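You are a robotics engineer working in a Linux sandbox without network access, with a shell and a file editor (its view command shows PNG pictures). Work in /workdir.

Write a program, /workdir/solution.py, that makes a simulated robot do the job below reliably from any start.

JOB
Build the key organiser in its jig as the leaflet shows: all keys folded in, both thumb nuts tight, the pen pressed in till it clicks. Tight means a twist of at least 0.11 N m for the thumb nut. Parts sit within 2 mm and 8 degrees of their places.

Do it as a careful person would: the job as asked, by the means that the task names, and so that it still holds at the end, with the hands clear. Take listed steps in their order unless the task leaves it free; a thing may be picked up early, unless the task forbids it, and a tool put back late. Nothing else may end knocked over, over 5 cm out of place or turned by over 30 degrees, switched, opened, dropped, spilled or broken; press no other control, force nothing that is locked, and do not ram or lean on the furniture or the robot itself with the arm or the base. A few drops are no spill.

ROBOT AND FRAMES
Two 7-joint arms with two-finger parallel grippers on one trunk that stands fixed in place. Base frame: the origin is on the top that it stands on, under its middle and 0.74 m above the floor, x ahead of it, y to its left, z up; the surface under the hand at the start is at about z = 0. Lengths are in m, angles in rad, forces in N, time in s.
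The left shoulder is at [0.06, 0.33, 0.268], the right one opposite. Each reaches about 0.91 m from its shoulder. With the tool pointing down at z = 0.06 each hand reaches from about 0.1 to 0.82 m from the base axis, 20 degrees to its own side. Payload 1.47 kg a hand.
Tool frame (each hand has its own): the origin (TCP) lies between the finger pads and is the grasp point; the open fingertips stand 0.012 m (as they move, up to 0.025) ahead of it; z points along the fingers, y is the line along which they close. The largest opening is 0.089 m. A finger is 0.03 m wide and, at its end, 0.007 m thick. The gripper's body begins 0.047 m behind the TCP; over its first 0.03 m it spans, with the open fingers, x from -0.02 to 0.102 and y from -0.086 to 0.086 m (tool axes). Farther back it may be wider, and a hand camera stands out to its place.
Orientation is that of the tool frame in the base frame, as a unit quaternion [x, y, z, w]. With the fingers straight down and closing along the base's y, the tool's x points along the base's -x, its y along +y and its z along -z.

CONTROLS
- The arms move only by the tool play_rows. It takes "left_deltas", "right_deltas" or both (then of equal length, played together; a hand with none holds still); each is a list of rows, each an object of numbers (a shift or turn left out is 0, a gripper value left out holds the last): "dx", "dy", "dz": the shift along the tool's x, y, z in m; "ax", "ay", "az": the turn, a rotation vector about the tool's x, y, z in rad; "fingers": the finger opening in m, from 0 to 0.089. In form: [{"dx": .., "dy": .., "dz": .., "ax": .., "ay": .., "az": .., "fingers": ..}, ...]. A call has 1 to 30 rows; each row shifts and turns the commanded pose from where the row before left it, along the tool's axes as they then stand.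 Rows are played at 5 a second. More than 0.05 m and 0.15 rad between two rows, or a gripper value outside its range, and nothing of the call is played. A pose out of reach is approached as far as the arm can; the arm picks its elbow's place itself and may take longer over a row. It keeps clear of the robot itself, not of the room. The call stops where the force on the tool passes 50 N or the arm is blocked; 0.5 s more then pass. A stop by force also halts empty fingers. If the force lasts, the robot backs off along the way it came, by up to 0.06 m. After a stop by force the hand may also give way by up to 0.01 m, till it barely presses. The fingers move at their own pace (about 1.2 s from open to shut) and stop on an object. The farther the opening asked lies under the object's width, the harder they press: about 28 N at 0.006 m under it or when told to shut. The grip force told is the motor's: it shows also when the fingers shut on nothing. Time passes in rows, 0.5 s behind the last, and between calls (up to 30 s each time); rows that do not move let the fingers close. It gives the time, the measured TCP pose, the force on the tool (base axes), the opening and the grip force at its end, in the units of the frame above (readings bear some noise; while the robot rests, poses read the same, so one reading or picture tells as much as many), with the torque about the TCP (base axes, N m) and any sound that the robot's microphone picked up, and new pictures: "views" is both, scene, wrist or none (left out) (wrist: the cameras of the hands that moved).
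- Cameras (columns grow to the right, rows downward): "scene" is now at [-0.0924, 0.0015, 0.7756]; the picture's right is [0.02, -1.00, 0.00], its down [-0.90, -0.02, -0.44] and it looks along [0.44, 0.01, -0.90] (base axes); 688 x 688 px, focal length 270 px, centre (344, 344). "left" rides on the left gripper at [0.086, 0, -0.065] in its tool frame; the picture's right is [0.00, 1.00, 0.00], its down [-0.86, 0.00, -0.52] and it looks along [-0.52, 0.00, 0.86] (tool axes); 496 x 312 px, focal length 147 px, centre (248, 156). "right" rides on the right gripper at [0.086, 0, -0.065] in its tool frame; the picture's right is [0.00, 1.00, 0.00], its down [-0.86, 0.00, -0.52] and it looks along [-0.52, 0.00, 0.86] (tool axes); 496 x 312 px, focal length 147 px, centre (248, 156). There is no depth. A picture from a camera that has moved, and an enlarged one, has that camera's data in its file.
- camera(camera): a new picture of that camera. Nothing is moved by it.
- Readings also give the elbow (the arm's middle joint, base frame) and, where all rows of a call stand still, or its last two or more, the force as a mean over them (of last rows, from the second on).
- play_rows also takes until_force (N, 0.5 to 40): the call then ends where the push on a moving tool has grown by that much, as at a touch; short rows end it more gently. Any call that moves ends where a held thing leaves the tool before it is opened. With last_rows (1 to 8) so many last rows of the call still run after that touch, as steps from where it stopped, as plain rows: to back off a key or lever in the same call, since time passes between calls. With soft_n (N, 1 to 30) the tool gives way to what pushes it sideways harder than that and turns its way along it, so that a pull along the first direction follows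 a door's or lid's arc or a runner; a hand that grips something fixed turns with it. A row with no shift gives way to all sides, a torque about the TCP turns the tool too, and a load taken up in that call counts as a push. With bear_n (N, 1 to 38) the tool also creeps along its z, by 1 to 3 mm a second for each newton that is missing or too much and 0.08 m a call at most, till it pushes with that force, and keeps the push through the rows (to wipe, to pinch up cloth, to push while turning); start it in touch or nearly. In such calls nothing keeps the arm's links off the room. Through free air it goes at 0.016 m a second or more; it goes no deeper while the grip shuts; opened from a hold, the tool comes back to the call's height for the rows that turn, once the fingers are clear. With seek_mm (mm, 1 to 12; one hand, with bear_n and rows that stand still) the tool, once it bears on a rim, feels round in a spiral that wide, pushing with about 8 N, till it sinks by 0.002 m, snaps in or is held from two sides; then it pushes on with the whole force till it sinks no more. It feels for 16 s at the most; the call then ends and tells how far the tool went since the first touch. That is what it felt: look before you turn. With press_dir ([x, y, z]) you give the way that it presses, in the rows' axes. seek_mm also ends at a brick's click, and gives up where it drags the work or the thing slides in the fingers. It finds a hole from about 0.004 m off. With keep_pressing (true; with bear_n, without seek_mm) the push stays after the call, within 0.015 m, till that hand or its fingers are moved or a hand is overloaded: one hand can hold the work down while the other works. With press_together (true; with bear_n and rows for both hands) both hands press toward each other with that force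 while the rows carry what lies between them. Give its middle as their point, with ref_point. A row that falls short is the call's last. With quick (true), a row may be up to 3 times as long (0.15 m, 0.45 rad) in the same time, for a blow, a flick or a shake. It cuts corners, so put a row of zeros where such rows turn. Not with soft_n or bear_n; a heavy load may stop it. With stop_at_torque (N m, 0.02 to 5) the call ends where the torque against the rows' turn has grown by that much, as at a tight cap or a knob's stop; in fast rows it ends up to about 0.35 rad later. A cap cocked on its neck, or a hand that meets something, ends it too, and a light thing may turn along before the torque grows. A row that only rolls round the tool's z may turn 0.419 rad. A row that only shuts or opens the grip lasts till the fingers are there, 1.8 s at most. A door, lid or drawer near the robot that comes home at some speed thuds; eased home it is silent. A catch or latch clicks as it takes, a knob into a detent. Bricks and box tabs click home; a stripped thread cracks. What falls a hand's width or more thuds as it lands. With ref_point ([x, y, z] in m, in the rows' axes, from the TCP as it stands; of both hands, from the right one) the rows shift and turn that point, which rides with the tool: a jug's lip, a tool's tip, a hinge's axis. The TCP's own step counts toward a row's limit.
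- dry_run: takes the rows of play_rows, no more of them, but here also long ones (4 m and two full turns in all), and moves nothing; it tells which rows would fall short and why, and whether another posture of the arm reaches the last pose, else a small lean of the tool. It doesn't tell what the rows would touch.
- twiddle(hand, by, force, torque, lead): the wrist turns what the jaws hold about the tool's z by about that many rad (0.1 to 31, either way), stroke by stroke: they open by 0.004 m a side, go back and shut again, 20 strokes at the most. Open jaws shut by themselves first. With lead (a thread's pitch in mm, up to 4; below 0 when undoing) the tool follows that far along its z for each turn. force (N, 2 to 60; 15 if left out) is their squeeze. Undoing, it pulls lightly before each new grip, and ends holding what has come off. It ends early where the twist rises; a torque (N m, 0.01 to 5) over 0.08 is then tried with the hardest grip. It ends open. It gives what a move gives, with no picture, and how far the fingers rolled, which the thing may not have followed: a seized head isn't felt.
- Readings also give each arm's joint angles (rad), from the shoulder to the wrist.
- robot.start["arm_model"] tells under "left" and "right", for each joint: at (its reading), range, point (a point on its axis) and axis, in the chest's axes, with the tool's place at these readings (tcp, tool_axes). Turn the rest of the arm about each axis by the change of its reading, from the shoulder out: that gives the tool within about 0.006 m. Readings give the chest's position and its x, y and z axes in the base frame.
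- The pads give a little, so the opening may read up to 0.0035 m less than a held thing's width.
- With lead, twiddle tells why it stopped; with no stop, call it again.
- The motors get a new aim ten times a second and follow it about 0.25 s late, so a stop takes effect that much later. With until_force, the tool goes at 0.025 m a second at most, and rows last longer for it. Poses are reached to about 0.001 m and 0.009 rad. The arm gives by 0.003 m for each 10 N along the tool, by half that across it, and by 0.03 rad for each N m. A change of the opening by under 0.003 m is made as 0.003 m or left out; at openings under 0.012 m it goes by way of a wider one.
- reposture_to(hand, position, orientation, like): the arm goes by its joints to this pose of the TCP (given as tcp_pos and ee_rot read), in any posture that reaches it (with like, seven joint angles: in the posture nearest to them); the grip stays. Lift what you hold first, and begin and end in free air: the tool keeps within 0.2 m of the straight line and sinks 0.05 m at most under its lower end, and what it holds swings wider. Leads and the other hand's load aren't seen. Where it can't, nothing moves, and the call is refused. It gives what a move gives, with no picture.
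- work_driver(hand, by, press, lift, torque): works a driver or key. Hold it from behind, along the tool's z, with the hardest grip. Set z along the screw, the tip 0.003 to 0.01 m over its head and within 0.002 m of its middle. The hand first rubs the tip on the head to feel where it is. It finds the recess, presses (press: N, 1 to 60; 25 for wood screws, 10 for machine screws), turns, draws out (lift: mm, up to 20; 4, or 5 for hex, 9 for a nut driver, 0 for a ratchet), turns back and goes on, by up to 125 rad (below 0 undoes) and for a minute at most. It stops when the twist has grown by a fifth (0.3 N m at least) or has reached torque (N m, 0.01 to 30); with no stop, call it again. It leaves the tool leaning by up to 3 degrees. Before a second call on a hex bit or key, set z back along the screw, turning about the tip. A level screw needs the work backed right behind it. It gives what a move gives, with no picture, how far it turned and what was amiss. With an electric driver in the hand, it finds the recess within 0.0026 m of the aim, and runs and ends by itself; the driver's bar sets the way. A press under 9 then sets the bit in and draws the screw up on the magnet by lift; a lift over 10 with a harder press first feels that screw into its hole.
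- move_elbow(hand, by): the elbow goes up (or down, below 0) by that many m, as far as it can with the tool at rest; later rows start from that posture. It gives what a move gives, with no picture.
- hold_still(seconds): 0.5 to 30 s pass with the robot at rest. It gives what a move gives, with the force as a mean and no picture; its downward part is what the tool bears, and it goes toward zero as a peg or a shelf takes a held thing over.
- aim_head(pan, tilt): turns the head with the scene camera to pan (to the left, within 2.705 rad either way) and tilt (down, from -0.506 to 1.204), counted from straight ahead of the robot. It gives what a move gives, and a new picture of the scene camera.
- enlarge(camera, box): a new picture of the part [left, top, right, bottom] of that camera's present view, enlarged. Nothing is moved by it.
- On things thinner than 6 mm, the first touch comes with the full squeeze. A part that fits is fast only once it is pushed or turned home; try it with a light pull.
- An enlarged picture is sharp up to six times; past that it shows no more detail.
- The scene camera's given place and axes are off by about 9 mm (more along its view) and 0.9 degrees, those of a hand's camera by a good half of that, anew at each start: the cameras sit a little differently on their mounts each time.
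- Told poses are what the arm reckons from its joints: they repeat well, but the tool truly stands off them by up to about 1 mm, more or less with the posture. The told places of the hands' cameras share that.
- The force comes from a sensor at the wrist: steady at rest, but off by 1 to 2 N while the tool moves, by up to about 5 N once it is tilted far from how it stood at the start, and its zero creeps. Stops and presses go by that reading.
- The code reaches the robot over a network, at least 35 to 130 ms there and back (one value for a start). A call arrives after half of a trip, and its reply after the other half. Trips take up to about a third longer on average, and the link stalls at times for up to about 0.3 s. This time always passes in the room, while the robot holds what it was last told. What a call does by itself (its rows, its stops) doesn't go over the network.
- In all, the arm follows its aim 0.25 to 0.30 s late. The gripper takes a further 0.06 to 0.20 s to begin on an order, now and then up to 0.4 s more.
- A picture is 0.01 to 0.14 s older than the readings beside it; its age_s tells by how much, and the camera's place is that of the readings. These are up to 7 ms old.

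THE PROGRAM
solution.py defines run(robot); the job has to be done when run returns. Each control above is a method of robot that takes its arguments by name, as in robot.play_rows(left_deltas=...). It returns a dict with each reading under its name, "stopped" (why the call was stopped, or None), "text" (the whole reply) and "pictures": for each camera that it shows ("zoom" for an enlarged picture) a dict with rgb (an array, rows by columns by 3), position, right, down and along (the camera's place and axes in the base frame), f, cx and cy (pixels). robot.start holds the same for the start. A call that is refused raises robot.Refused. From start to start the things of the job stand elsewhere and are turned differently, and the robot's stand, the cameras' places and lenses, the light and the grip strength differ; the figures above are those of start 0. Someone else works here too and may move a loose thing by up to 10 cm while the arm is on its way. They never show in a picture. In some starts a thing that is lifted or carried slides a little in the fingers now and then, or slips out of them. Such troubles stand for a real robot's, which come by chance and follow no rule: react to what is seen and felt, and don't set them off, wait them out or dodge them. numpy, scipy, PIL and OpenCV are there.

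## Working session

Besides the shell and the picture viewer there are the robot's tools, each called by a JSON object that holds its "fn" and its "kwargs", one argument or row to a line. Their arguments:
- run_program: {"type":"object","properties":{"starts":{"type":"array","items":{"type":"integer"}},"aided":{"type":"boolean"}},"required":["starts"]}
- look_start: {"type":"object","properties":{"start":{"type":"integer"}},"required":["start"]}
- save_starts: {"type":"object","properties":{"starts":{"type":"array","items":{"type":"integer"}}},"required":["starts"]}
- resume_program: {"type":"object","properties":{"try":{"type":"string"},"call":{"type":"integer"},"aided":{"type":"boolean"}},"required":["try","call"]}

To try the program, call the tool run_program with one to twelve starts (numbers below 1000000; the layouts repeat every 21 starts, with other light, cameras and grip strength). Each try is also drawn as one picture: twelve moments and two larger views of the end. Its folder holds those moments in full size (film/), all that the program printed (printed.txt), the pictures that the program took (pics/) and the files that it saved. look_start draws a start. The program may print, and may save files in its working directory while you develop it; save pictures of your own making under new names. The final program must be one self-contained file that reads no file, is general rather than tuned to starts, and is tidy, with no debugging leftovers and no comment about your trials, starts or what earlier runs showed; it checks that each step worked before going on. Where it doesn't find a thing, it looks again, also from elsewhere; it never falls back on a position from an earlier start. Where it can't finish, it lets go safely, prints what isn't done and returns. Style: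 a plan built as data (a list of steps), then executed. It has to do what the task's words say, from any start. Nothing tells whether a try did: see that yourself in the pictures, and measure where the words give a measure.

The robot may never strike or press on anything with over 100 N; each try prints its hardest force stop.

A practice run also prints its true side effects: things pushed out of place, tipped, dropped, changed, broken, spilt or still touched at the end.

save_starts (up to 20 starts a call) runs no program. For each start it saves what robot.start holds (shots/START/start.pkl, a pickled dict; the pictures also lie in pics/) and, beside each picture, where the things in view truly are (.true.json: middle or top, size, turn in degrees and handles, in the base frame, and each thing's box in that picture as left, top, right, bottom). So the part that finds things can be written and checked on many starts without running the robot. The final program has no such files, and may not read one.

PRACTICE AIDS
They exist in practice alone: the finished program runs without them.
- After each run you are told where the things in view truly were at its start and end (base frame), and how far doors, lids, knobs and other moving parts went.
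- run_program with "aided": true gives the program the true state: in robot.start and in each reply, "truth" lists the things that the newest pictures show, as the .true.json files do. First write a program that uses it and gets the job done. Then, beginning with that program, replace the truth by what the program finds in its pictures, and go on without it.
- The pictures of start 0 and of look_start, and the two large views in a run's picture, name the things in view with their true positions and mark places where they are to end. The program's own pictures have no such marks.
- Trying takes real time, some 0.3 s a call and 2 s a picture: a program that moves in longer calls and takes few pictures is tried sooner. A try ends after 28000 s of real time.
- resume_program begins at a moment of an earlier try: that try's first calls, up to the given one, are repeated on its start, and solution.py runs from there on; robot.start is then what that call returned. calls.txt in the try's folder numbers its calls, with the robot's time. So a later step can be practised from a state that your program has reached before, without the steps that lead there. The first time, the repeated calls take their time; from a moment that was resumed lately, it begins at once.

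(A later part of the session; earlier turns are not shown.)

```bash
cd /workdir; ls . src dev runs; wc -l src/*; cat src/a_geom.py src/b_parts.py
```

```text
.:
dev
pics
runs
shots
show_truth.py
solution.py
src
start0

dev:
all.py
ba.py
build.py
data.py
det.py
lib0.py
m1.py
m2.py
m3.py
meas.py
mont.py
p_survey.py
rect0.py

runs:
002_start0
003_start0
004_start0
005_start0
006_start0
007_start0
008_start0
008_start17
009_start11
009_start12
009_start13
009_start14
009_start16
009_start19
009_start2
009_start6
009_start8
009_start9

src:
a_geom.py
b_parts.py
c_fit.py
d_kinds.py
e_chain.py
f_arm.py
g_motion.py
  227 src/a_geom.py
   96 src/b_parts.py
  267 src/c_fit.py
   63 src/d_kinds.py
   84 src/e_chain.py
  124 src/f_arm.py
  135 src/g_motion.py
  996 total
import itertools
import math
from collections import namedtuple
from functools import cached_property

import cv2
import numpy as np
from scipy.spatial import ConvexHull
from scipy.spatial.transform import Rotation

MM = 0.001
DEG = math.pi / 180
X, Y, Z = np.eye(3)


# ---------------------------------------------------------------- poses

def turn(axis, angle):
    return Rotation.from_rotvec(np.asarray(axis, float) * angle).as_matrix()


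def rotvec(matrix):
    return Rotation.from_matrix(matrix).as_rotvec()


def unit(vector):
    vector = np.asarray(vector, float)
    return vector / np.maximum(np.linalg.norm(vector, axis=-1, keepdims=True), 1e-12)


def pose(position=(0, 0, 0), rotation=None):
    """A 4 x 4 rigid transform."""
    result = np.eye(4)
    result[:3, 3] = position
    if rotation is not None:
        result[:3, :3] = rotation
    return result


def inverse(frame):
    return pose(-frame[:3, :3].T @ frame[:3, 3], frame[:3, :3].T)


def apply(frame, points):
    return np.asarray(points, float) @ frame[:3, :3].T + frame[:3, 3]


def shifted(frame, by):
    """The frame moved along the base's axes."""
    return pose(frame[:3, 3] + by, frame[:3, :3])


def slid(x=0.0, y=0.0, z=0.0):
    return pose((x, y, z))


def spun(axis, angle):
    return pose(rotation=turn(axis, angle))


def yaw_of(frame):
    return math.atan2(frame[1, 0], frame[0, 0])


def tilt_of(frame):
    return math.acos(np.clip(frame[2, 2], -1, 1))


def apart(a, b):
    """Distance and angle between two frames."""
    return np.linalg.norm(a[:3, 3] - b[:3, 3]), np.linalg.norm(rotvec(a[:3, :3].T @ b[:3, :3]))


def level(position, yaw=0.0):
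    return pose(position, turn(Z, yaw))


FINGERS_DOWN = spun(Y, math.pi)


# ---------------------------------------------------------------- shapes (given in mm)

def circle(radius, x=0.0, sides=24):
    angles = np.arange(sides) * 2 * math.pi / sides
    return np.c_[x + radius * np.cos(angles), radius * np.sin(angles)]


def oblong(length, width, radius=0.0, x=0.0, y=0.0, steps=4):
    """A rectangle, its corners rounded by radius."""
    corners = []
    for quarter, (sx, sy) in enumerate(((1, 1), (-1, 1), (-1, -1), (1, -1))):
        for angle in np.linspace(0, math.pi / 2, steps + 1 if radius else 1) + quarter * math.pi / 2:
            corners.append((x + sx * (length / 2 - radius) + radius * math.cos(angle),
                            y + sy * (width / 2 - radius) + radius * math.sin(angle)))
    corners = np.array(corners)
    return corners[np.linalg.norm(corners - np.roll(corners, 1, 0), axis=1) > 1e-6]


def hull_planes(points):
    return np.unique(ConvexHull(points).equations.round(7), axis=0)


class Shape:
    """Convex solids for sight lines and clearances, and points on the edges that a picture shows."""

    def __init__(self, spacing=2.0):
        self.spacing = spacing * MM
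        self.solids, self.corners, self.wells = [], [], []
        self.edges = np.zeros((0, 16))

    def solid(self, points):
        points = np.asarray(points, float) * MM
        self.solids.append(hull_planes(points))
        self.corners.append(points)
        return self

    def block(self, outline, low, high):
        """An upright solid whose edges are not looked for."""
        return self.solid([(x, y, z) for x, y in outline for z in (low, high)])

    def prism(self, outline, low, high, paint=1):
        return self.loft([np.c_[outline, np.full(len(outline), z)] for z in (low, high)], paint)

    def loft(self, rings, paint=1):
        """A solid through rings of points that run anticlockwise about the way from the first to the last."""
        self.solid(np.vstack(rings))
        self._trace(np.array(rings) * MM, paint, -1)
        return self

    def well(self, outline, low, high, through=True):
        """A hole or a pocket in the solid that was added last."""
        rings = np.array([np.c_[outline, np.full(len(outline), z)] for z in (low, high)]) * MM
        self.wells.append((hull_planes(rings.reshape(-1, 3)), low * MM, high * MM, through))
        self._trace(rings, 0, len(self.wells) - 1)
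        return self

    def _trace(self, rings, paint, well):
        along = np.roll(rings, -1, 1) - rings
        walls = unit(np.cross(along[:-1], rings[1:] - rings[:-1])) * (-1 if well >= 0 else 1)
        cap = np.tile(unit(np.cross(rings[0], along[0]).sum(0)), (1, rings.shape[1], 1))
        faces = np.concatenate([-cap, walls, cap])
        for k, ring in enumerate(rings):
            lengths = np.linalg.norm(along[k], axis=1)
            marks = np.r_[0, np.cumsum(lengths)]
            count = max(int(marks[-1] / self.spacing), 16 if marks[-1] > 10 * MM else 4)
            for at in (np.arange(count) + 0.37) * marks[-1] / count:
                i = np.searchsorted(marks, at) - 1
                self._edge(ring[i] + along[k, i] * (at - marks[i]) / lengths[i], along[k, i],
                           faces[k, i], faces[k + 1, i], paint, well)
        for k in range(len(rings) - 1 if well < 0 else 0):
            for i, rise in enumerate(rings[k + 1] - rings[k]):
                count = int(np.linalg.norm(rise) / self.spacing)
                for share in (np.arange(count) + 0.5) / max(count, 1):
                    self._edge(rings[k, i] + rise * share, rise, walls[k, i - 1], walls[k, i], paint, well)

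    def _edge(self, point, tangent, face_a, face_b, paint, well):
        sharp = face_a @ face_b < 0.5
        row = np.r_[point, unit(tangent), face_a, face_b, sharp, paint, len(self.solids) - 1, well]
        self.edges = np.vstack([self.edges, row])

    def join(self, other, frame):
        """Adds another shape that stands at frame, which may be turned only about z."""
        back = inverse(frame)
        edges = other.edges.copy()
        edges[:, :12] = (edges[:, :12].reshape(-1, 4, 3) @ frame[:3, :3].T).reshape(-1, 12)
        edges[:, :3] += frame[:3, 3]
        edges[:, 14] += len(self.solids)
        edges[:, 15] += (edges[:, 15] >= 0) * len(self.wells)
        self.edges = np.vstack([self.edges, edges])
        self.solids += [planes @ back for planes in other.solids]
        self.corners += [apply(frame, points) for points in other.corners]
        self.wells += [(planes @ back, low + frame[2, 3], high + frame[2, 3], through)
                       for planes, low, high, through in other.wells]
        return self

    def only(self, wanted):
        """Keeps just the edge points for which wanted, given their places in mm, is true."""
        self.edges = self.edges[wanted(*self.edges[:, :3].T / MM)]
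        return self

    @property
    def points(self):
        return np.vstack(self.corners)

    @property
    def outer(self):
        """Corners and edge points, enough to stand for the shape's skin."""
        return np.vstack(self.corners + [self.edges[self.edges[:, 15] < 0, :3]])

    def distance(self, points):
        """A lower bound of the points' distances from the shape; below zero inside it."""
        return np.min([(points @ planes[:, :3].T + planes[:, 3]).max(-1) for planes in self.solids], axis=0)

    def hides(self, points, eye, owners=None):
        """Which of the points lie behind the shape as seen from eye, all in the shape's own frame."""
        hidden = np.zeros(len(points), bool)
        for index, planes in enumerate(self.solids):
            start = points @ planes[:, :3].T + planes[:, 3] + 0.1 * MM
            rate = planes[:, :3] @ eye + planes[:, 3] - start
            crossing = -start / np.where(np.abs(rate) < 1e-12, 1e-12, rate)
            behind = np.where(rate < 0, crossing, 0).max(1).clip(0) < np.where(rate >= 0, crossing, 1).min(1)
            hidden |= behind if owners is None else behind & (owners != index)
        return hidden

    def outline(self, eye):
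        """Indices of the edge points that face eye, and which of them lie on the silhouette."""
        points, sight = self.edges[:, :3], eye - self.edges[:, :3]
        front_a = (self.edges[:, 6:9] * sight).sum(1) > 0
        front_b = (self.edges[:, 9:12] * sight).sum(1) > 0
        rim = front_a != front_b
        seen = rim | (front_a & (self.edges[:, 12] > 0))
        for index, (planes, low, high, through) in enumerate(self.wells):
            mine = np.flatnonzero(self.edges[:, 15] == index)
            mouth = high if eye[2] > high else low
            deep = np.abs(points[mine, 2] - mouth) > 1e-6
            leave = points[mine] + sight[mine] * ((mouth - points[mine, 2]) / sight[mine, 2])[:, None]
            clear = (leave @ planes[:, :3].T + planes[:, 3]).max(1) < 1e-6
            seen[mine] = (~deep | clear) & (eye[2] > high or (through and eye[2] < low))
            if through and (leave[deep] @ planes[:, :3].T + planes[:, 3]).max(1).min() < 1e-6:
                reach = points[mine] + sight[mine] * ((low + high - mouth - points[mine, 2]) / sight[mine, 2])[:, None]
                rim[mine] &= (reach @ planes[:, :3].T + planes[:, 3]).max(1) < 1e-6
            else:
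                rim[mine] = False
        seen = np.flatnonzero(seen)
        if len(self.solids) > 1:
            seen = seen[~self.hides(points[seen], eye, self.edges[seen, 14])]
        return seen, rim[seen]


# ---------------------------------------------------------------- the kit and the gripper

POST_AT, POST_TOP = 47, 32
PLATE = oblong(120, 26, 13, steps=5)
KEY_OUTLINE = [(10.8, 4), (9.9, 7.3), (7.3, 9.9), (3.7, 11), (-3.7, 11), (-7.3, 9.9), (-9.9, 7.3), (-11, 3.7),
               (-11, -3.7), (-9.9, -7.3), (-7.3, -9.9), (-3.7, -11), (3.7, -11), (7.3, -9.9), (9.9, -7.3),
               (10.8, -4), (41.1, -4), (43.9, -1.3), (37, 3.7), (34, 1.1), (31, 3.3), (28, 0.8), (24.9, 3.6),
               (22, 1.5), (19.2, 4)]


def holed_plate(thickness):
    shape = Shape().prism(PLATE, 0, thickness)
    for x in (POST_AT, -POST_AT):
        shape.well(circle(3.1, x), 0, thickness)
    return shape


def post_scale():
    shape = Shape().prism(PLATE, 0, 6)
    shape.spacing = 1 * MM
    for x in (POST_AT, -POST_AT):
        profile = ((2.5, 6), (2.5, POST_TOP - 1), (1.6, POST_TOP))
        shape.loft([np.c_[circle(radius, x, 16), np.full(16, z)] for radius, z in profile], paint=2)
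    return shape


def mini_pen():
    """Along x with its tip ahead and its tab up; the origin is on the barrel's axis."""
    profile = ((3, -31), (3, 21), (0.6, 31))
    shape = Shape(1.0).loft([np.c_[np.full(16, x), circle(radius, sides=16)] for radius, x in profile])
    return shape.prism(oblong(16, 6), 0, 10).only(lambda x, y, z: (z > 1) | (np.abs(x) > 8.1) | (z < -0.1))


def parts_board(stands):
    """A board with its felt, whose rim is looked for, and the little stands that carry the parts."""
    shape = Shape(8.0).prism(oblong(158, 198), 7.9, 8).only(lambda x, y, z: z > 7.95)
    shape.block(oblong(170, 210), 0, 7.7)
    for length, width, x, y, top in stands:
        shape.block(oblong(length, width, x=x, y=y), 8, top)
    return shape


def finger():
    """The finger on the tool's +y side, from the end of its pad's face."""
    shape = Shape(1.5)
    for width, inner, outer, end, radius, length in ((29, 0, 2, -1.2, 2.3, 40), (32, 2, 6.9, 0, 3.6, 42),
                                                     (15.9, 6.9, 13.9, -6.4, 7.9, 52)):
        x, z = oblong(width, length, radius, y=end - length / 2, steps=3).T
        shape.loft([np.c_[x, np.full(len(x), y), z] for y in (outer, inner)])
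    points, owners = shape.edges[:, :3], shape.edges[:, 14]
    buried = [((points @ planes[:, :3].T + planes[:, 3]).max(1) < 0.3 * MM) & (owners != index)
              for index, planes in enumerate(shape.solids)]
    shape.edges[:, 12] = 0
    return shape.only(lambda x, y, z: (z > -34) & ~np.any(buried, axis=0))


KEY_STANDS = [(36, 11, -28, y, 16) for y in (-30, -75)]
PLATE_STANDS = [(8, 21, x, y, 16) for y in (70, 20) for x in (25, -25)]
BRASS_BOARD = parts_board(KEY_STANDS + PLATE_STANDS + [(11, 11, 48, y, 16) for y in (-30, -75)])
STEEL_BOARD = parts_board(KEY_STANDS + PLATE_STANDS[:2] + [(77, 5, 0, y, 13) for y in (13.5, 26.5)]
                          + [(5, 18, x, 20, 13) for x in (36, -36)])
BOARD = parts_board([])
LEAFLET = Shape(10.0).loft([[(x, y, z) for y, z in ((-96, 0), (96, 0), (1, 265), (-1, 265))] for x in (-210, 210)])
JIG = Shape(3.0).prism(oblong(160, 72, 5), 0, 18).well(oblong(121.2, 27.2), 12, 18, through=False)
POST_SCALE = post_scale()
KEY = Shape(1.2).prism(KEY_OUTLINE, 0, 2.2).well(circle(3.1), 0, 2.2)
LINER = holed_plate(2)
RING = Shape(1.2).prism(circle(9), 0, 3).well(circle(3.1), 0, 3)
PEN_SCALE = holed_plate(8).well(oblong(67, 7.5), 3.5, 8, through=False)
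NUT = Shape(1.2).prism(circle(10), -6, 6).well(circle(2.8), -6, 6)
PEN = mini_pen()
FINGER = finger()
PALM = Shape().block(oblong(60, 90, x=8), -100, -47)
BULK = Shape().block(oblong(128, 80, x=42), -110, -47).block(oblong(90, 90, 30, steps=1), -300, -100)


def fingertip(gap):
    """How far the fingertips stand ahead of the tool's origin at this opening."""
    return (math.sqrt(55 ** 2 - (gap / MM / 2 - 8.95) ** 2) - 30.24) * MM


def fingers(gap):
    side = slid(0, gap / 2, fingertip(gap))
    return Shape().join(FINGER, side).join(FINGER, spun(Z, math.pi) @ side)


def linkage(gap):
    """The bars that carry the fingers."""
    half, tip = gap / MM / 2, fingertip(gap) / MM
    shape = Shape()
    for side in (1, -1):
        section = [(half + 2, tip - 42), (half + 16, tip - 36), (min(half + 54, 87), -38), (45, -75), (10, -50)]
        shape.solid([(x, side * y, z) for y, z in section for x in (-18, 18)])
    return shape
```

```bash
cd /workdir; cat src/c_fit.py src/d_kinds.py
```

```text
# ---------------------------------------------------------------- pictures and model fitting

class View:
    """A picture, the pose of its camera (x right, y down, z along) and what stands in front of it."""

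    def __init__(self, rgb, camera, focal, centre, screens=()):
        self.rgb, self.camera, self.focal = rgb, camera, focal
        self.centre = np.asarray(centre, float) - 0.5
        self.screens = list(screens)
        self.size = np.array(rgb.shape[1::-1])
        self.layers = {}

    def project(self, points):
        local = (np.asarray(points) - self.camera[:3, 3]) @ self.camera[:3, :3]
        depth = np.maximum(local[..., 2:], 1e-3)
        return self.centre + self.focal * local[..., :2] / depth, depth[..., 0]

    def on_level(self, pixels, height):
        """Where the sight lines of the pixels meet a level plane."""
        flat = (np.asarray(pixels, float) - self.centre) / self.focal
        rays = np.concatenate([flat, np.ones_like(flat[..., :1])], -1) @ self.camera[:3, :3].T
        return self.camera[:3, 3] + rays * (height - self.camera[2, 3]) / np.minimum(rays[..., 2:], -1e-3)

    def shows(self, points, others=(), border=3):
        """Which points lie in the picture and behind nothing known."""
        pixels = self.project(points)[0]
        seen = ((pixels > border) & (pixels < self.size - 1 - border)).all(1)
        for shape, frame in self.screens + list(others):
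            back = inverse(frame)
            seen[seen] = ~shape.hides(apply(back, points[seen]), apply(back, self.camera[:3, 3]))
        return seen

    def from_above(self, centre, radius, pitch):
        """The square round centre as a camera at the same place would see it looking straight down."""
        eye, size = self.camera[:3, 3], int(2 * radius / pitch)
        plan = View(np.empty((size, size, 0)), pose(eye, turn(X, math.pi)), (eye[2] - centre[2]) / pitch,
                    size / 2 + (eye - centre)[:2] * (1, -1) / pitch, self.screens)
        pixels = self.project(plan.on_level(np.dstack(np.meshgrid(*[np.arange(size)] * 2)), centre[2]))[0]
        finer = pitch * self.focal / np.linalg.norm(centre - eye)
        plan.rgb = sample(cv2.GaussianBlur(self.tone, (0, 0), max(0.35 * finer, 0.3)), pixels)
        plan.open = sample(self.open, pixels, cv2.BORDER_CONSTANT)
        return plan

    @cached_property
    def tone(self):
        return cv2.GaussianBlur(self.rgb.astype(np.float32), (0, 0), 0.6)

    @cached_property
    def open(self):
        """One where the picture is not covered by a screen, else zero."""
        mask = np.ones(self.size[::-1], np.float32)
        for shape, frame in self.screens:
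            for corners in shape.corners:
                pixels, depth = self.project(apply(frame, corners))
                if depth.min() > 20 * MM:
                    cv2.fillConvexPoly(mask, cv2.convexHull(pixels.round().astype(np.int32)), 0)
        return cv2.erode(mask, np.ones((7, 7)))

    def cues(self, paint, blur):
        """Two layers for the direction of any edge, as a doubled angle, and two for the way out of the paint."""
        if (paint, blur) not in self.layers:
            if blur:
                layers = cv2.GaussianBlur(self.cues(paint, 0), (0, 0), blur) * blur
            else:
                root = np.sqrt(self.tone + 20)
                colour = 2 * root - root.mean(2, keepdims=True)
                (dx, px), (dy, py) = ([cv2.Sobel(layer, -1, *way, scale=1 / 8) for layer in (colour, paint(self.tone))]
                                      for way in ((1, 0), (0, 1)))
                edge = np.dstack([(dx * dx - dy * dy).mean(2), 2 * (dx * dy).mean(2)])
                edge /= (dx * dx + dy * dy).mean(2, keepdims=True) + 0.4 ** 2
                outward = -np.dstack([px, py]) / (np.hypot(px, py)[..., None] + 0.12)
                layers = np.dstack([edge, outward]) * self.open[..., None]
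            self.layers[paint, blur] = layers.astype(np.float32)
        return self.layers[paint, blur]


def sample(image, pixels, border=cv2.BORDER_REPLICATE):
    grid = pixels.reshape(-1, pixels.shape[-2], 2).astype(np.float32)
    return cv2.remap(image, grid, None, cv2.INTER_LINEAR, borderMode=border).reshape(pixels.shape[:-1] + image.shape[2:])


Trace = namedtuple("Trace", "index rim points pixels normals slopes scale")


def trace(shape, frame, view, others=(), screened=True):
    """The shape's visible edge points in a view, their outward normals there, and how they follow the pose."""
    eye = view.camera[:3, 3]
    index, rim = shape.outline(apply(inverse(frame), eye))
    points = apply(frame, shape.edges[index, :3])
    if screened:
        keep = view.shows(points, others)
        index, rim, points = index[keep], rim[keep], points[keep]
    edges = shape.edges[index]
    pixels, depth = view.project(points)
    across = unit(np.cross(edges[:, 3:6] @ frame[:3, :3].T, points - eye))
    outward = (edges[:, 6:9] + edges[:, 9:12]) @ frame[:3, :3].T
    across *= np.where((across * outward).sum(1) < 0, -1, 1)[:, None]
    flat = across @ view.camera[:3, :2]
    scale = view.focal / depth / np.linalg.norm(flat, axis=1)
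    slopes = np.c_[across, np.cross(points - frame[:3, 3], across)] * scale[:, None]
    return Trace(index, rim, points, pixels, unit(flat), slopes, view.focal / depth)


def uncrowded(found, gap):
    """Leaves out the inner edges that run within gap pixels of the silhouette."""
    keep = np.ones(len(found.index), bool)
    if found.rim.any() and not found.rim.all():
        away = found.pixels[~found.rim, None] - found.pixels[found.rim]
        nearest = (away ** 2).sum(2).argmin(1)
        away = away[np.arange(len(nearest)), nearest]
        keep[~found.rim] = np.abs((away * found.normals[found.rim][nearest]).sum(1)) > gap
    return Trace(*(column[keep] for column in found))


def contrasts(view, found, reach):
    """Edge strength along each normal, every half pixel out to reach."""
    steps = np.arange(-2 * reach - 1, 2 * reach + 2) * 0.5
    line = found.pixels[:, None] + steps[:, None] * found.normals[:, None]
    side = found.normals[:, None, ::-1] * (1, -1)
    profile = sum(sample(view.tone, line + side * k) for k in (-1.2, 0, 1.2)) / 3
    change = profile[:, 2:] - profile[:, :-2]
    light = (profile[:, 2:] + profile[:, :-2]).mean(2) / 2
    grey = change.mean(2, keepdims=True)
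    strength = np.sqrt(grey[..., 0] ** 2 + 3 * ((change - grey) ** 2).mean(2))
    return steps[1:-1], strength * 12 / np.sqrt(light + 25)


def peaks(steps, strength, most=4):
    """The offsets and strengths of each row's strongest local maxima."""
    before, here, after = strength[:, :-2], strength[:, 1:-1], strength[:, 2:]
    height = np.where((here > before) & (here >= after), here, 0)
    offset = steps[1:-1] + 0.25 * ((after - before) / np.maximum(2 * here - before - after, 1e-6)).clip(-1, 1)
    best = np.argsort(-height, axis=1)[:, :most]
    return np.take_along_axis(offset, best, 1), np.take_along_axis(height, best, 1)


def nudged(frame, step):
    return pose(frame[:3, 3] + step[:3], turn(step[3:], 1.0) @ frame[:3, :3])


FREE = np.array([30 * MM] * 3 + [30 * DEG] * 3)
FLAT = np.array([30 * MM] * 2 + [0.5 * MM] + [0.15 * DEG] * 2 + [30 * DEG])


def refine(shape, frame, views, widths=(3.0, 1.5, 0.8, 0.6), others=(), prior=None, slack=FREE):
    """Pulls a pose onto the edges in the views; widths are the rounds' catch ranges in pixels.

    The shape may be a list, with one shape for each view."""
    prior = frame if prior is None else prior
    shapes = shape if isinstance(shape, list) else [shape] * len(views)
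    for width in widths:
        slopes, offsets, weights = [], [], []
        for shape, view in zip(shapes, views):
            found = uncrowded(trace(shape, frame, view, others), 1.5 + 2.5 * width)
            if len(found.index) >= 4:
                offset, height = peaks(*contrasts(view, found, math.ceil(2.5 * width) + 1))
                slopes.append(found.slopes)
                offsets.append(offset)
                weights.append(height ** 2 / (height ** 2 + 8 ** 2) * np.sqrt(height / 20))
        if not slopes:
            break
        slopes, offsets, weights = np.vstack(slopes), np.vstack(offsets), np.vstack(weights)
        drift = np.r_[frame[:3, 3] - prior[:3, 3], rotvec(frame[:3, :3] @ prior[:3, :3].T)]
        step = np.zeros(6)
        for _ in range(6):
            miss = offsets - (slopes @ step)[:, None]
            belief = weights * np.exp(-0.5 * (miss / width) ** 2)
            belief /= (belief.sum(1, keepdims=True) + 0.15) * (2 * width) ** 2
            step = np.linalg.solve(slopes.T @ (slopes * belief.sum(1)[:, None]) + np.diag(slack ** -2.0),
                                   slopes.T @ (belief * offsets).sum(1) - drift / slack ** 2)
        frame = nudged(frame, step)
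    return frame


def support(shape, frame, views, others=()):
    """How well the views' edges bear a pose out, from 0 to 1, and on how many edge points that rests."""
    marks = []
    for shape, view in zip(shape if isinstance(shape, list) else [shape] * len(views), views):
        found = uncrowded(trace(shape, frame, view, others), 2.5)
        if len(found.index) >= 4:
            offset, height = peaks(*contrasts(view, found, 3))
            marks.append((height ** 2 / (height ** 2 + 6 ** 2) * np.exp(-0.5 * (offset / 0.7) ** 2)).max(1))
    marks = np.concatenate(marks) if marks else np.zeros(0)
    return marks.sum() / (len(marks) + 5), len(marks)


def cue_weights(normals, painted):
    """What each layer of the cues counts for on an edge with this outward normal."""
    x, y = normals[..., 0], normals[..., 1]
    return np.stack([x * x - y * y, 2 * x * y, x * painted, y * painted], -1)


def silhouette_marks(shape, positions, rotations, view, paint, blur):
    """How well the silhouette fits the view's blurred cues, for many poses at once."""
    edges = shape.edges[shape.edges[:, 15] < 0]
    edges = edges[::1 + len(edges) // 260].astype(np.float32)
    to_camera = (view.camera[:3, :3].T @ rotations).astype(np.float32)
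    origin = ((positions - view.camera[:3, 3]) @ view.camera[:3, :3]).astype(np.float32)
    eyes = -(origin[:, None] @ to_camera)[:, 0]
    front_a, front_b = (eyes @ faces.T > (faces * edges[:, :3]).sum(1) for faces in (edges[:, 6:9], edges[:, 9:12]))
    which, index = np.nonzero(front_a != front_b)
    points, tangents, outward = ((to_camera @ vectors.T)[which, :, index]
                                 for vectors in (edges[:, :3], edges[:, 3:6], edges[:, 6:9] + edges[:, 9:12]))
    points += origin[which]
    across = np.cross(tangents, points)
    normals = unit(across[:, :2]) * np.sign((across * outward).sum(1))[:, None]
    pixels = view.centre + view.focal * points[:, :2] / np.maximum(points[:, 2:], 1e-3)
    pixels = np.resize(pixels, (len(pixels) // 1000 + 1, 1000, 2))
    cues = sample(view.cues(paint, blur), pixels, cv2.BORDER_CONSTANT).reshape(-1, 4)[:len(index)]
    marks = (cues * cue_weights(normals, edges[index, 13] == 1)).sum(1)
    return np.bincount(which, marks, len(positions)) / (np.bincount(which, minlength=len(positions)) + 1)


def search(shape, paint, frames, views, spread, blurs=(2.5, 1.8, 1.2, 0.8, 0.6), crowd=240):
    """The best pose near the frames, by a crowd of trial poses that closes in; blurs are in mm.

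    The spread is that of shifts along and turns about the base axes. The shape may be a list, one for each view."""
    dice = np.random.default_rng(0)
    shapes = shape if isinstance(shape, list) else [shape] * len(views)
    middle = shapes[0].points.mean(0)
    places, rotations = np.array([apply(frame, middle) for frame in frames]), np.array(frames)[:, :3, :3]
    for step, blur in enumerate(np.repeat(blurs, 2)):
        parents = np.arange(crowd * (1 if step else 3)) % len(places)
        moves = dice.normal(size=(len(parents), 6)) * spread * 0.72 ** step * dice.uniform(0.2, 1, (len(parents), 1))
        moves[:len(places)] = 0
        places = places[parents] + moves[:, :3]
        rotations = Rotation.from_rotvec(moves[:, 3:]).as_matrix() @ rotations[parents]
        marks = 0
        for shape, view in zip(shapes, views):
            pixels = blur * MM * view.focal / view.project(places[0])[1]
            marks = marks + silhouette_marks(shape, places - rotations @ middle, rotations, view, paint,
                                             1.5 ** round(math.log(max(pixels, 1), 1.5)))
        best = np.argsort(-marks)[:12]
        places, rotations = places[best], rotations[best]
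    return pose(places[0] - rotations[0] @ middle, rotations[0])


def propose(kind, view, centre, radius, most):
    """Likely poses of a kind of thing round centre, by sliding its silhouettes over the view from above."""
    middle = kind.shape.points.mean(0)
    reach = np.linalg.norm(kind.shape.points - middle, axis=1).max()
    centre = np.r_[centre[:2], kind.height * MM]
    plan = view.from_above(centre, radius + reach, kind.pitch * MM)
    anchor, size, pad = plan.project(centre)[0], plan.size[0], int(3 * reach / MM / kind.pitch)
    weights = cue_weights(np.tile(circle(1, sides=16), (2, 1)), np.arange(32) >= 16).astype(np.float32)
    maps = np.pad(np.tensordot(weights, plan.cues(kind.paint, 1.2), (1, 2)), ((0, 0), (pad, pad), (pad, pad)))
    best, which = np.zeros((size, size), np.float32), np.zeros((size, size), int)
    for index, rotation in enumerate(kind.attitudes):
        found = trace(kind.shape, pose(centre - rotation @ middle, rotation), plan, screened=False)
        rim = np.flatnonzero(found.rim)[::1 + found.rim.sum() // 90]
        offsets = (found.pixels[rim] - anchor).round().astype(int).clip(-pad, pad) + pad
        layers = np.round(np.arctan2(*found.normals[rim].T[::-1]) * 8 / math.pi).astype(int) % 16
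        marks = np.zeros_like(best)
        for (x, y), layer in zip(offsets, layers + 16 * (kind.shape.edges[found.index[rim], 13] == 1)):
            marks += maps[layer, y:y + size, x:x + size]
        marks /= len(rim)
        which[marks > best] = index
        best = np.maximum(best, marks)
    apart_by = 2 * int(0.4 * min(reach, 25 * MM) / MM / kind.pitch) + 1
    rows, columns = np.nonzero((best == cv2.dilate(best, np.ones((apart_by, apart_by)))) & (best > 0.1))
    proposals = []
    for k in np.argsort(-best[rows, columns])[:most]:
        rotation, place = kind.attitudes[which[rows[k], columns[k]]], plan.on_level((columns[k], rows[k]), centre[2])
        proposals.append((best[rows[k], columns[k]], pose(place - rotation @ middle, rotation)))
    return proposals


# ---------------------------------------------------------------- what each kind of thing looks like

def tint(rgb, more, less):
    return (rgb[..., more] - rgb[..., less]) / np.sqrt(rgb.max(-1) + 20)


def ramp(values, low, high):
    return ((values - low) / (high - low)).clip(0, 1)


def blue(rgb):
    return ramp(tint(rgb, 2, 0), 3.3, 6)


def red(rgb):
    return ramp(tint(rgb, 0, 1), 4, 6.5)


def grey(rgb):
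    return ramp(tint(rgb, 2, 0), -4, 0)


def black(rgb):
    return 1 - ramp(rgb.max(-1), 35, 90)


def white(rgb):
    return ramp(rgb.min(-1), 70, 220)


def brassy(rgb):
    return ramp(rgb[..., 1], 60, 220) / 2 + ramp(tint(rgb, 1, 2) - tint(rgb, 0, 1), 0.5, 4) / 2


def steel_or_orange(rgb):
    steel = ramp(tint(rgb, 2, 0), -3.2, -1.2) * ramp(tint(rgb, 2, 0), 2.4, 1.2)
    return np.maximum(red(rgb), steel * ramp(rgb.max(-1), 40, 90))


def attitudes(yaws, *leans):
    """Turns about the upright, in degrees, of a thing that lies flat or has a lean: a roll and a pitch."""
    return [turn(Z, yaw * DEG) @ turn(Y, pitch * DEG) @ turn(X, roll * DEG)
            for roll, pitch in leans or [(0, 0)] for yaw in yaws]


Kind = namedtuple("Kind", "name shape paint height pitch attitudes")

PLATE_ATTITUDES = attitudes(range(0, 180, 4), (0, 0), (0, 18), (35, 0))
KEY_ATTITUDES = attitudes(range(0, 360, 8)) + attitudes(range(0, 360, 12), (45, 0), (0, 35))

A_LEAFLET = Kind("leaflet", LEAFLET, grey, 132.5, 5, attitudes(range(60, 121, 3)))
A_BOARD = Kind("parts board", BOARD, grey, 6, 4, attitudes(range(0, 180, 3)))
A_JIG = Kind("jig", JIG, grey, 9, 3, attitudes(range(0, 180, 4)))
A_POST_SCALE = Kind("post scale", POST_SCALE, blue, 28, 2, PLATE_ATTITUDES)
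A_BRASS_KEY = Kind("brass key", KEY, brassy, 15, 1.3, KEY_ATTITUDES)
A_LINER = Kind("liner", LINER, red, 15, 2, PLATE_ATTITUDES)
A_STEEL_KEY = Kind("steel key", KEY, white, 15, 1.3, KEY_ATTITUDES)
A_RING = Kind("spacer ring", RING, white, 15, 1, attitudes([0]) + attitudes(range(0, 360, 45), (40, 0)))
A_PEN_SCALE = Kind("pen scale", PEN_SCALE, blue, 18, 2, PLATE_ATTITUDES)
A_NUT = Kind("thumb nut", NUT, black, 10, 1, attitudes([0]) + attitudes(range(0, 360, 30), (25, 0), (55, 0), (90, 0)))
A_PEN = Kind("pen", PEN, steel_or_orange, 9, 1.3, attitudes(range(0, 360, 8), (0, 0), (75, 0), (-75, 0)))
```

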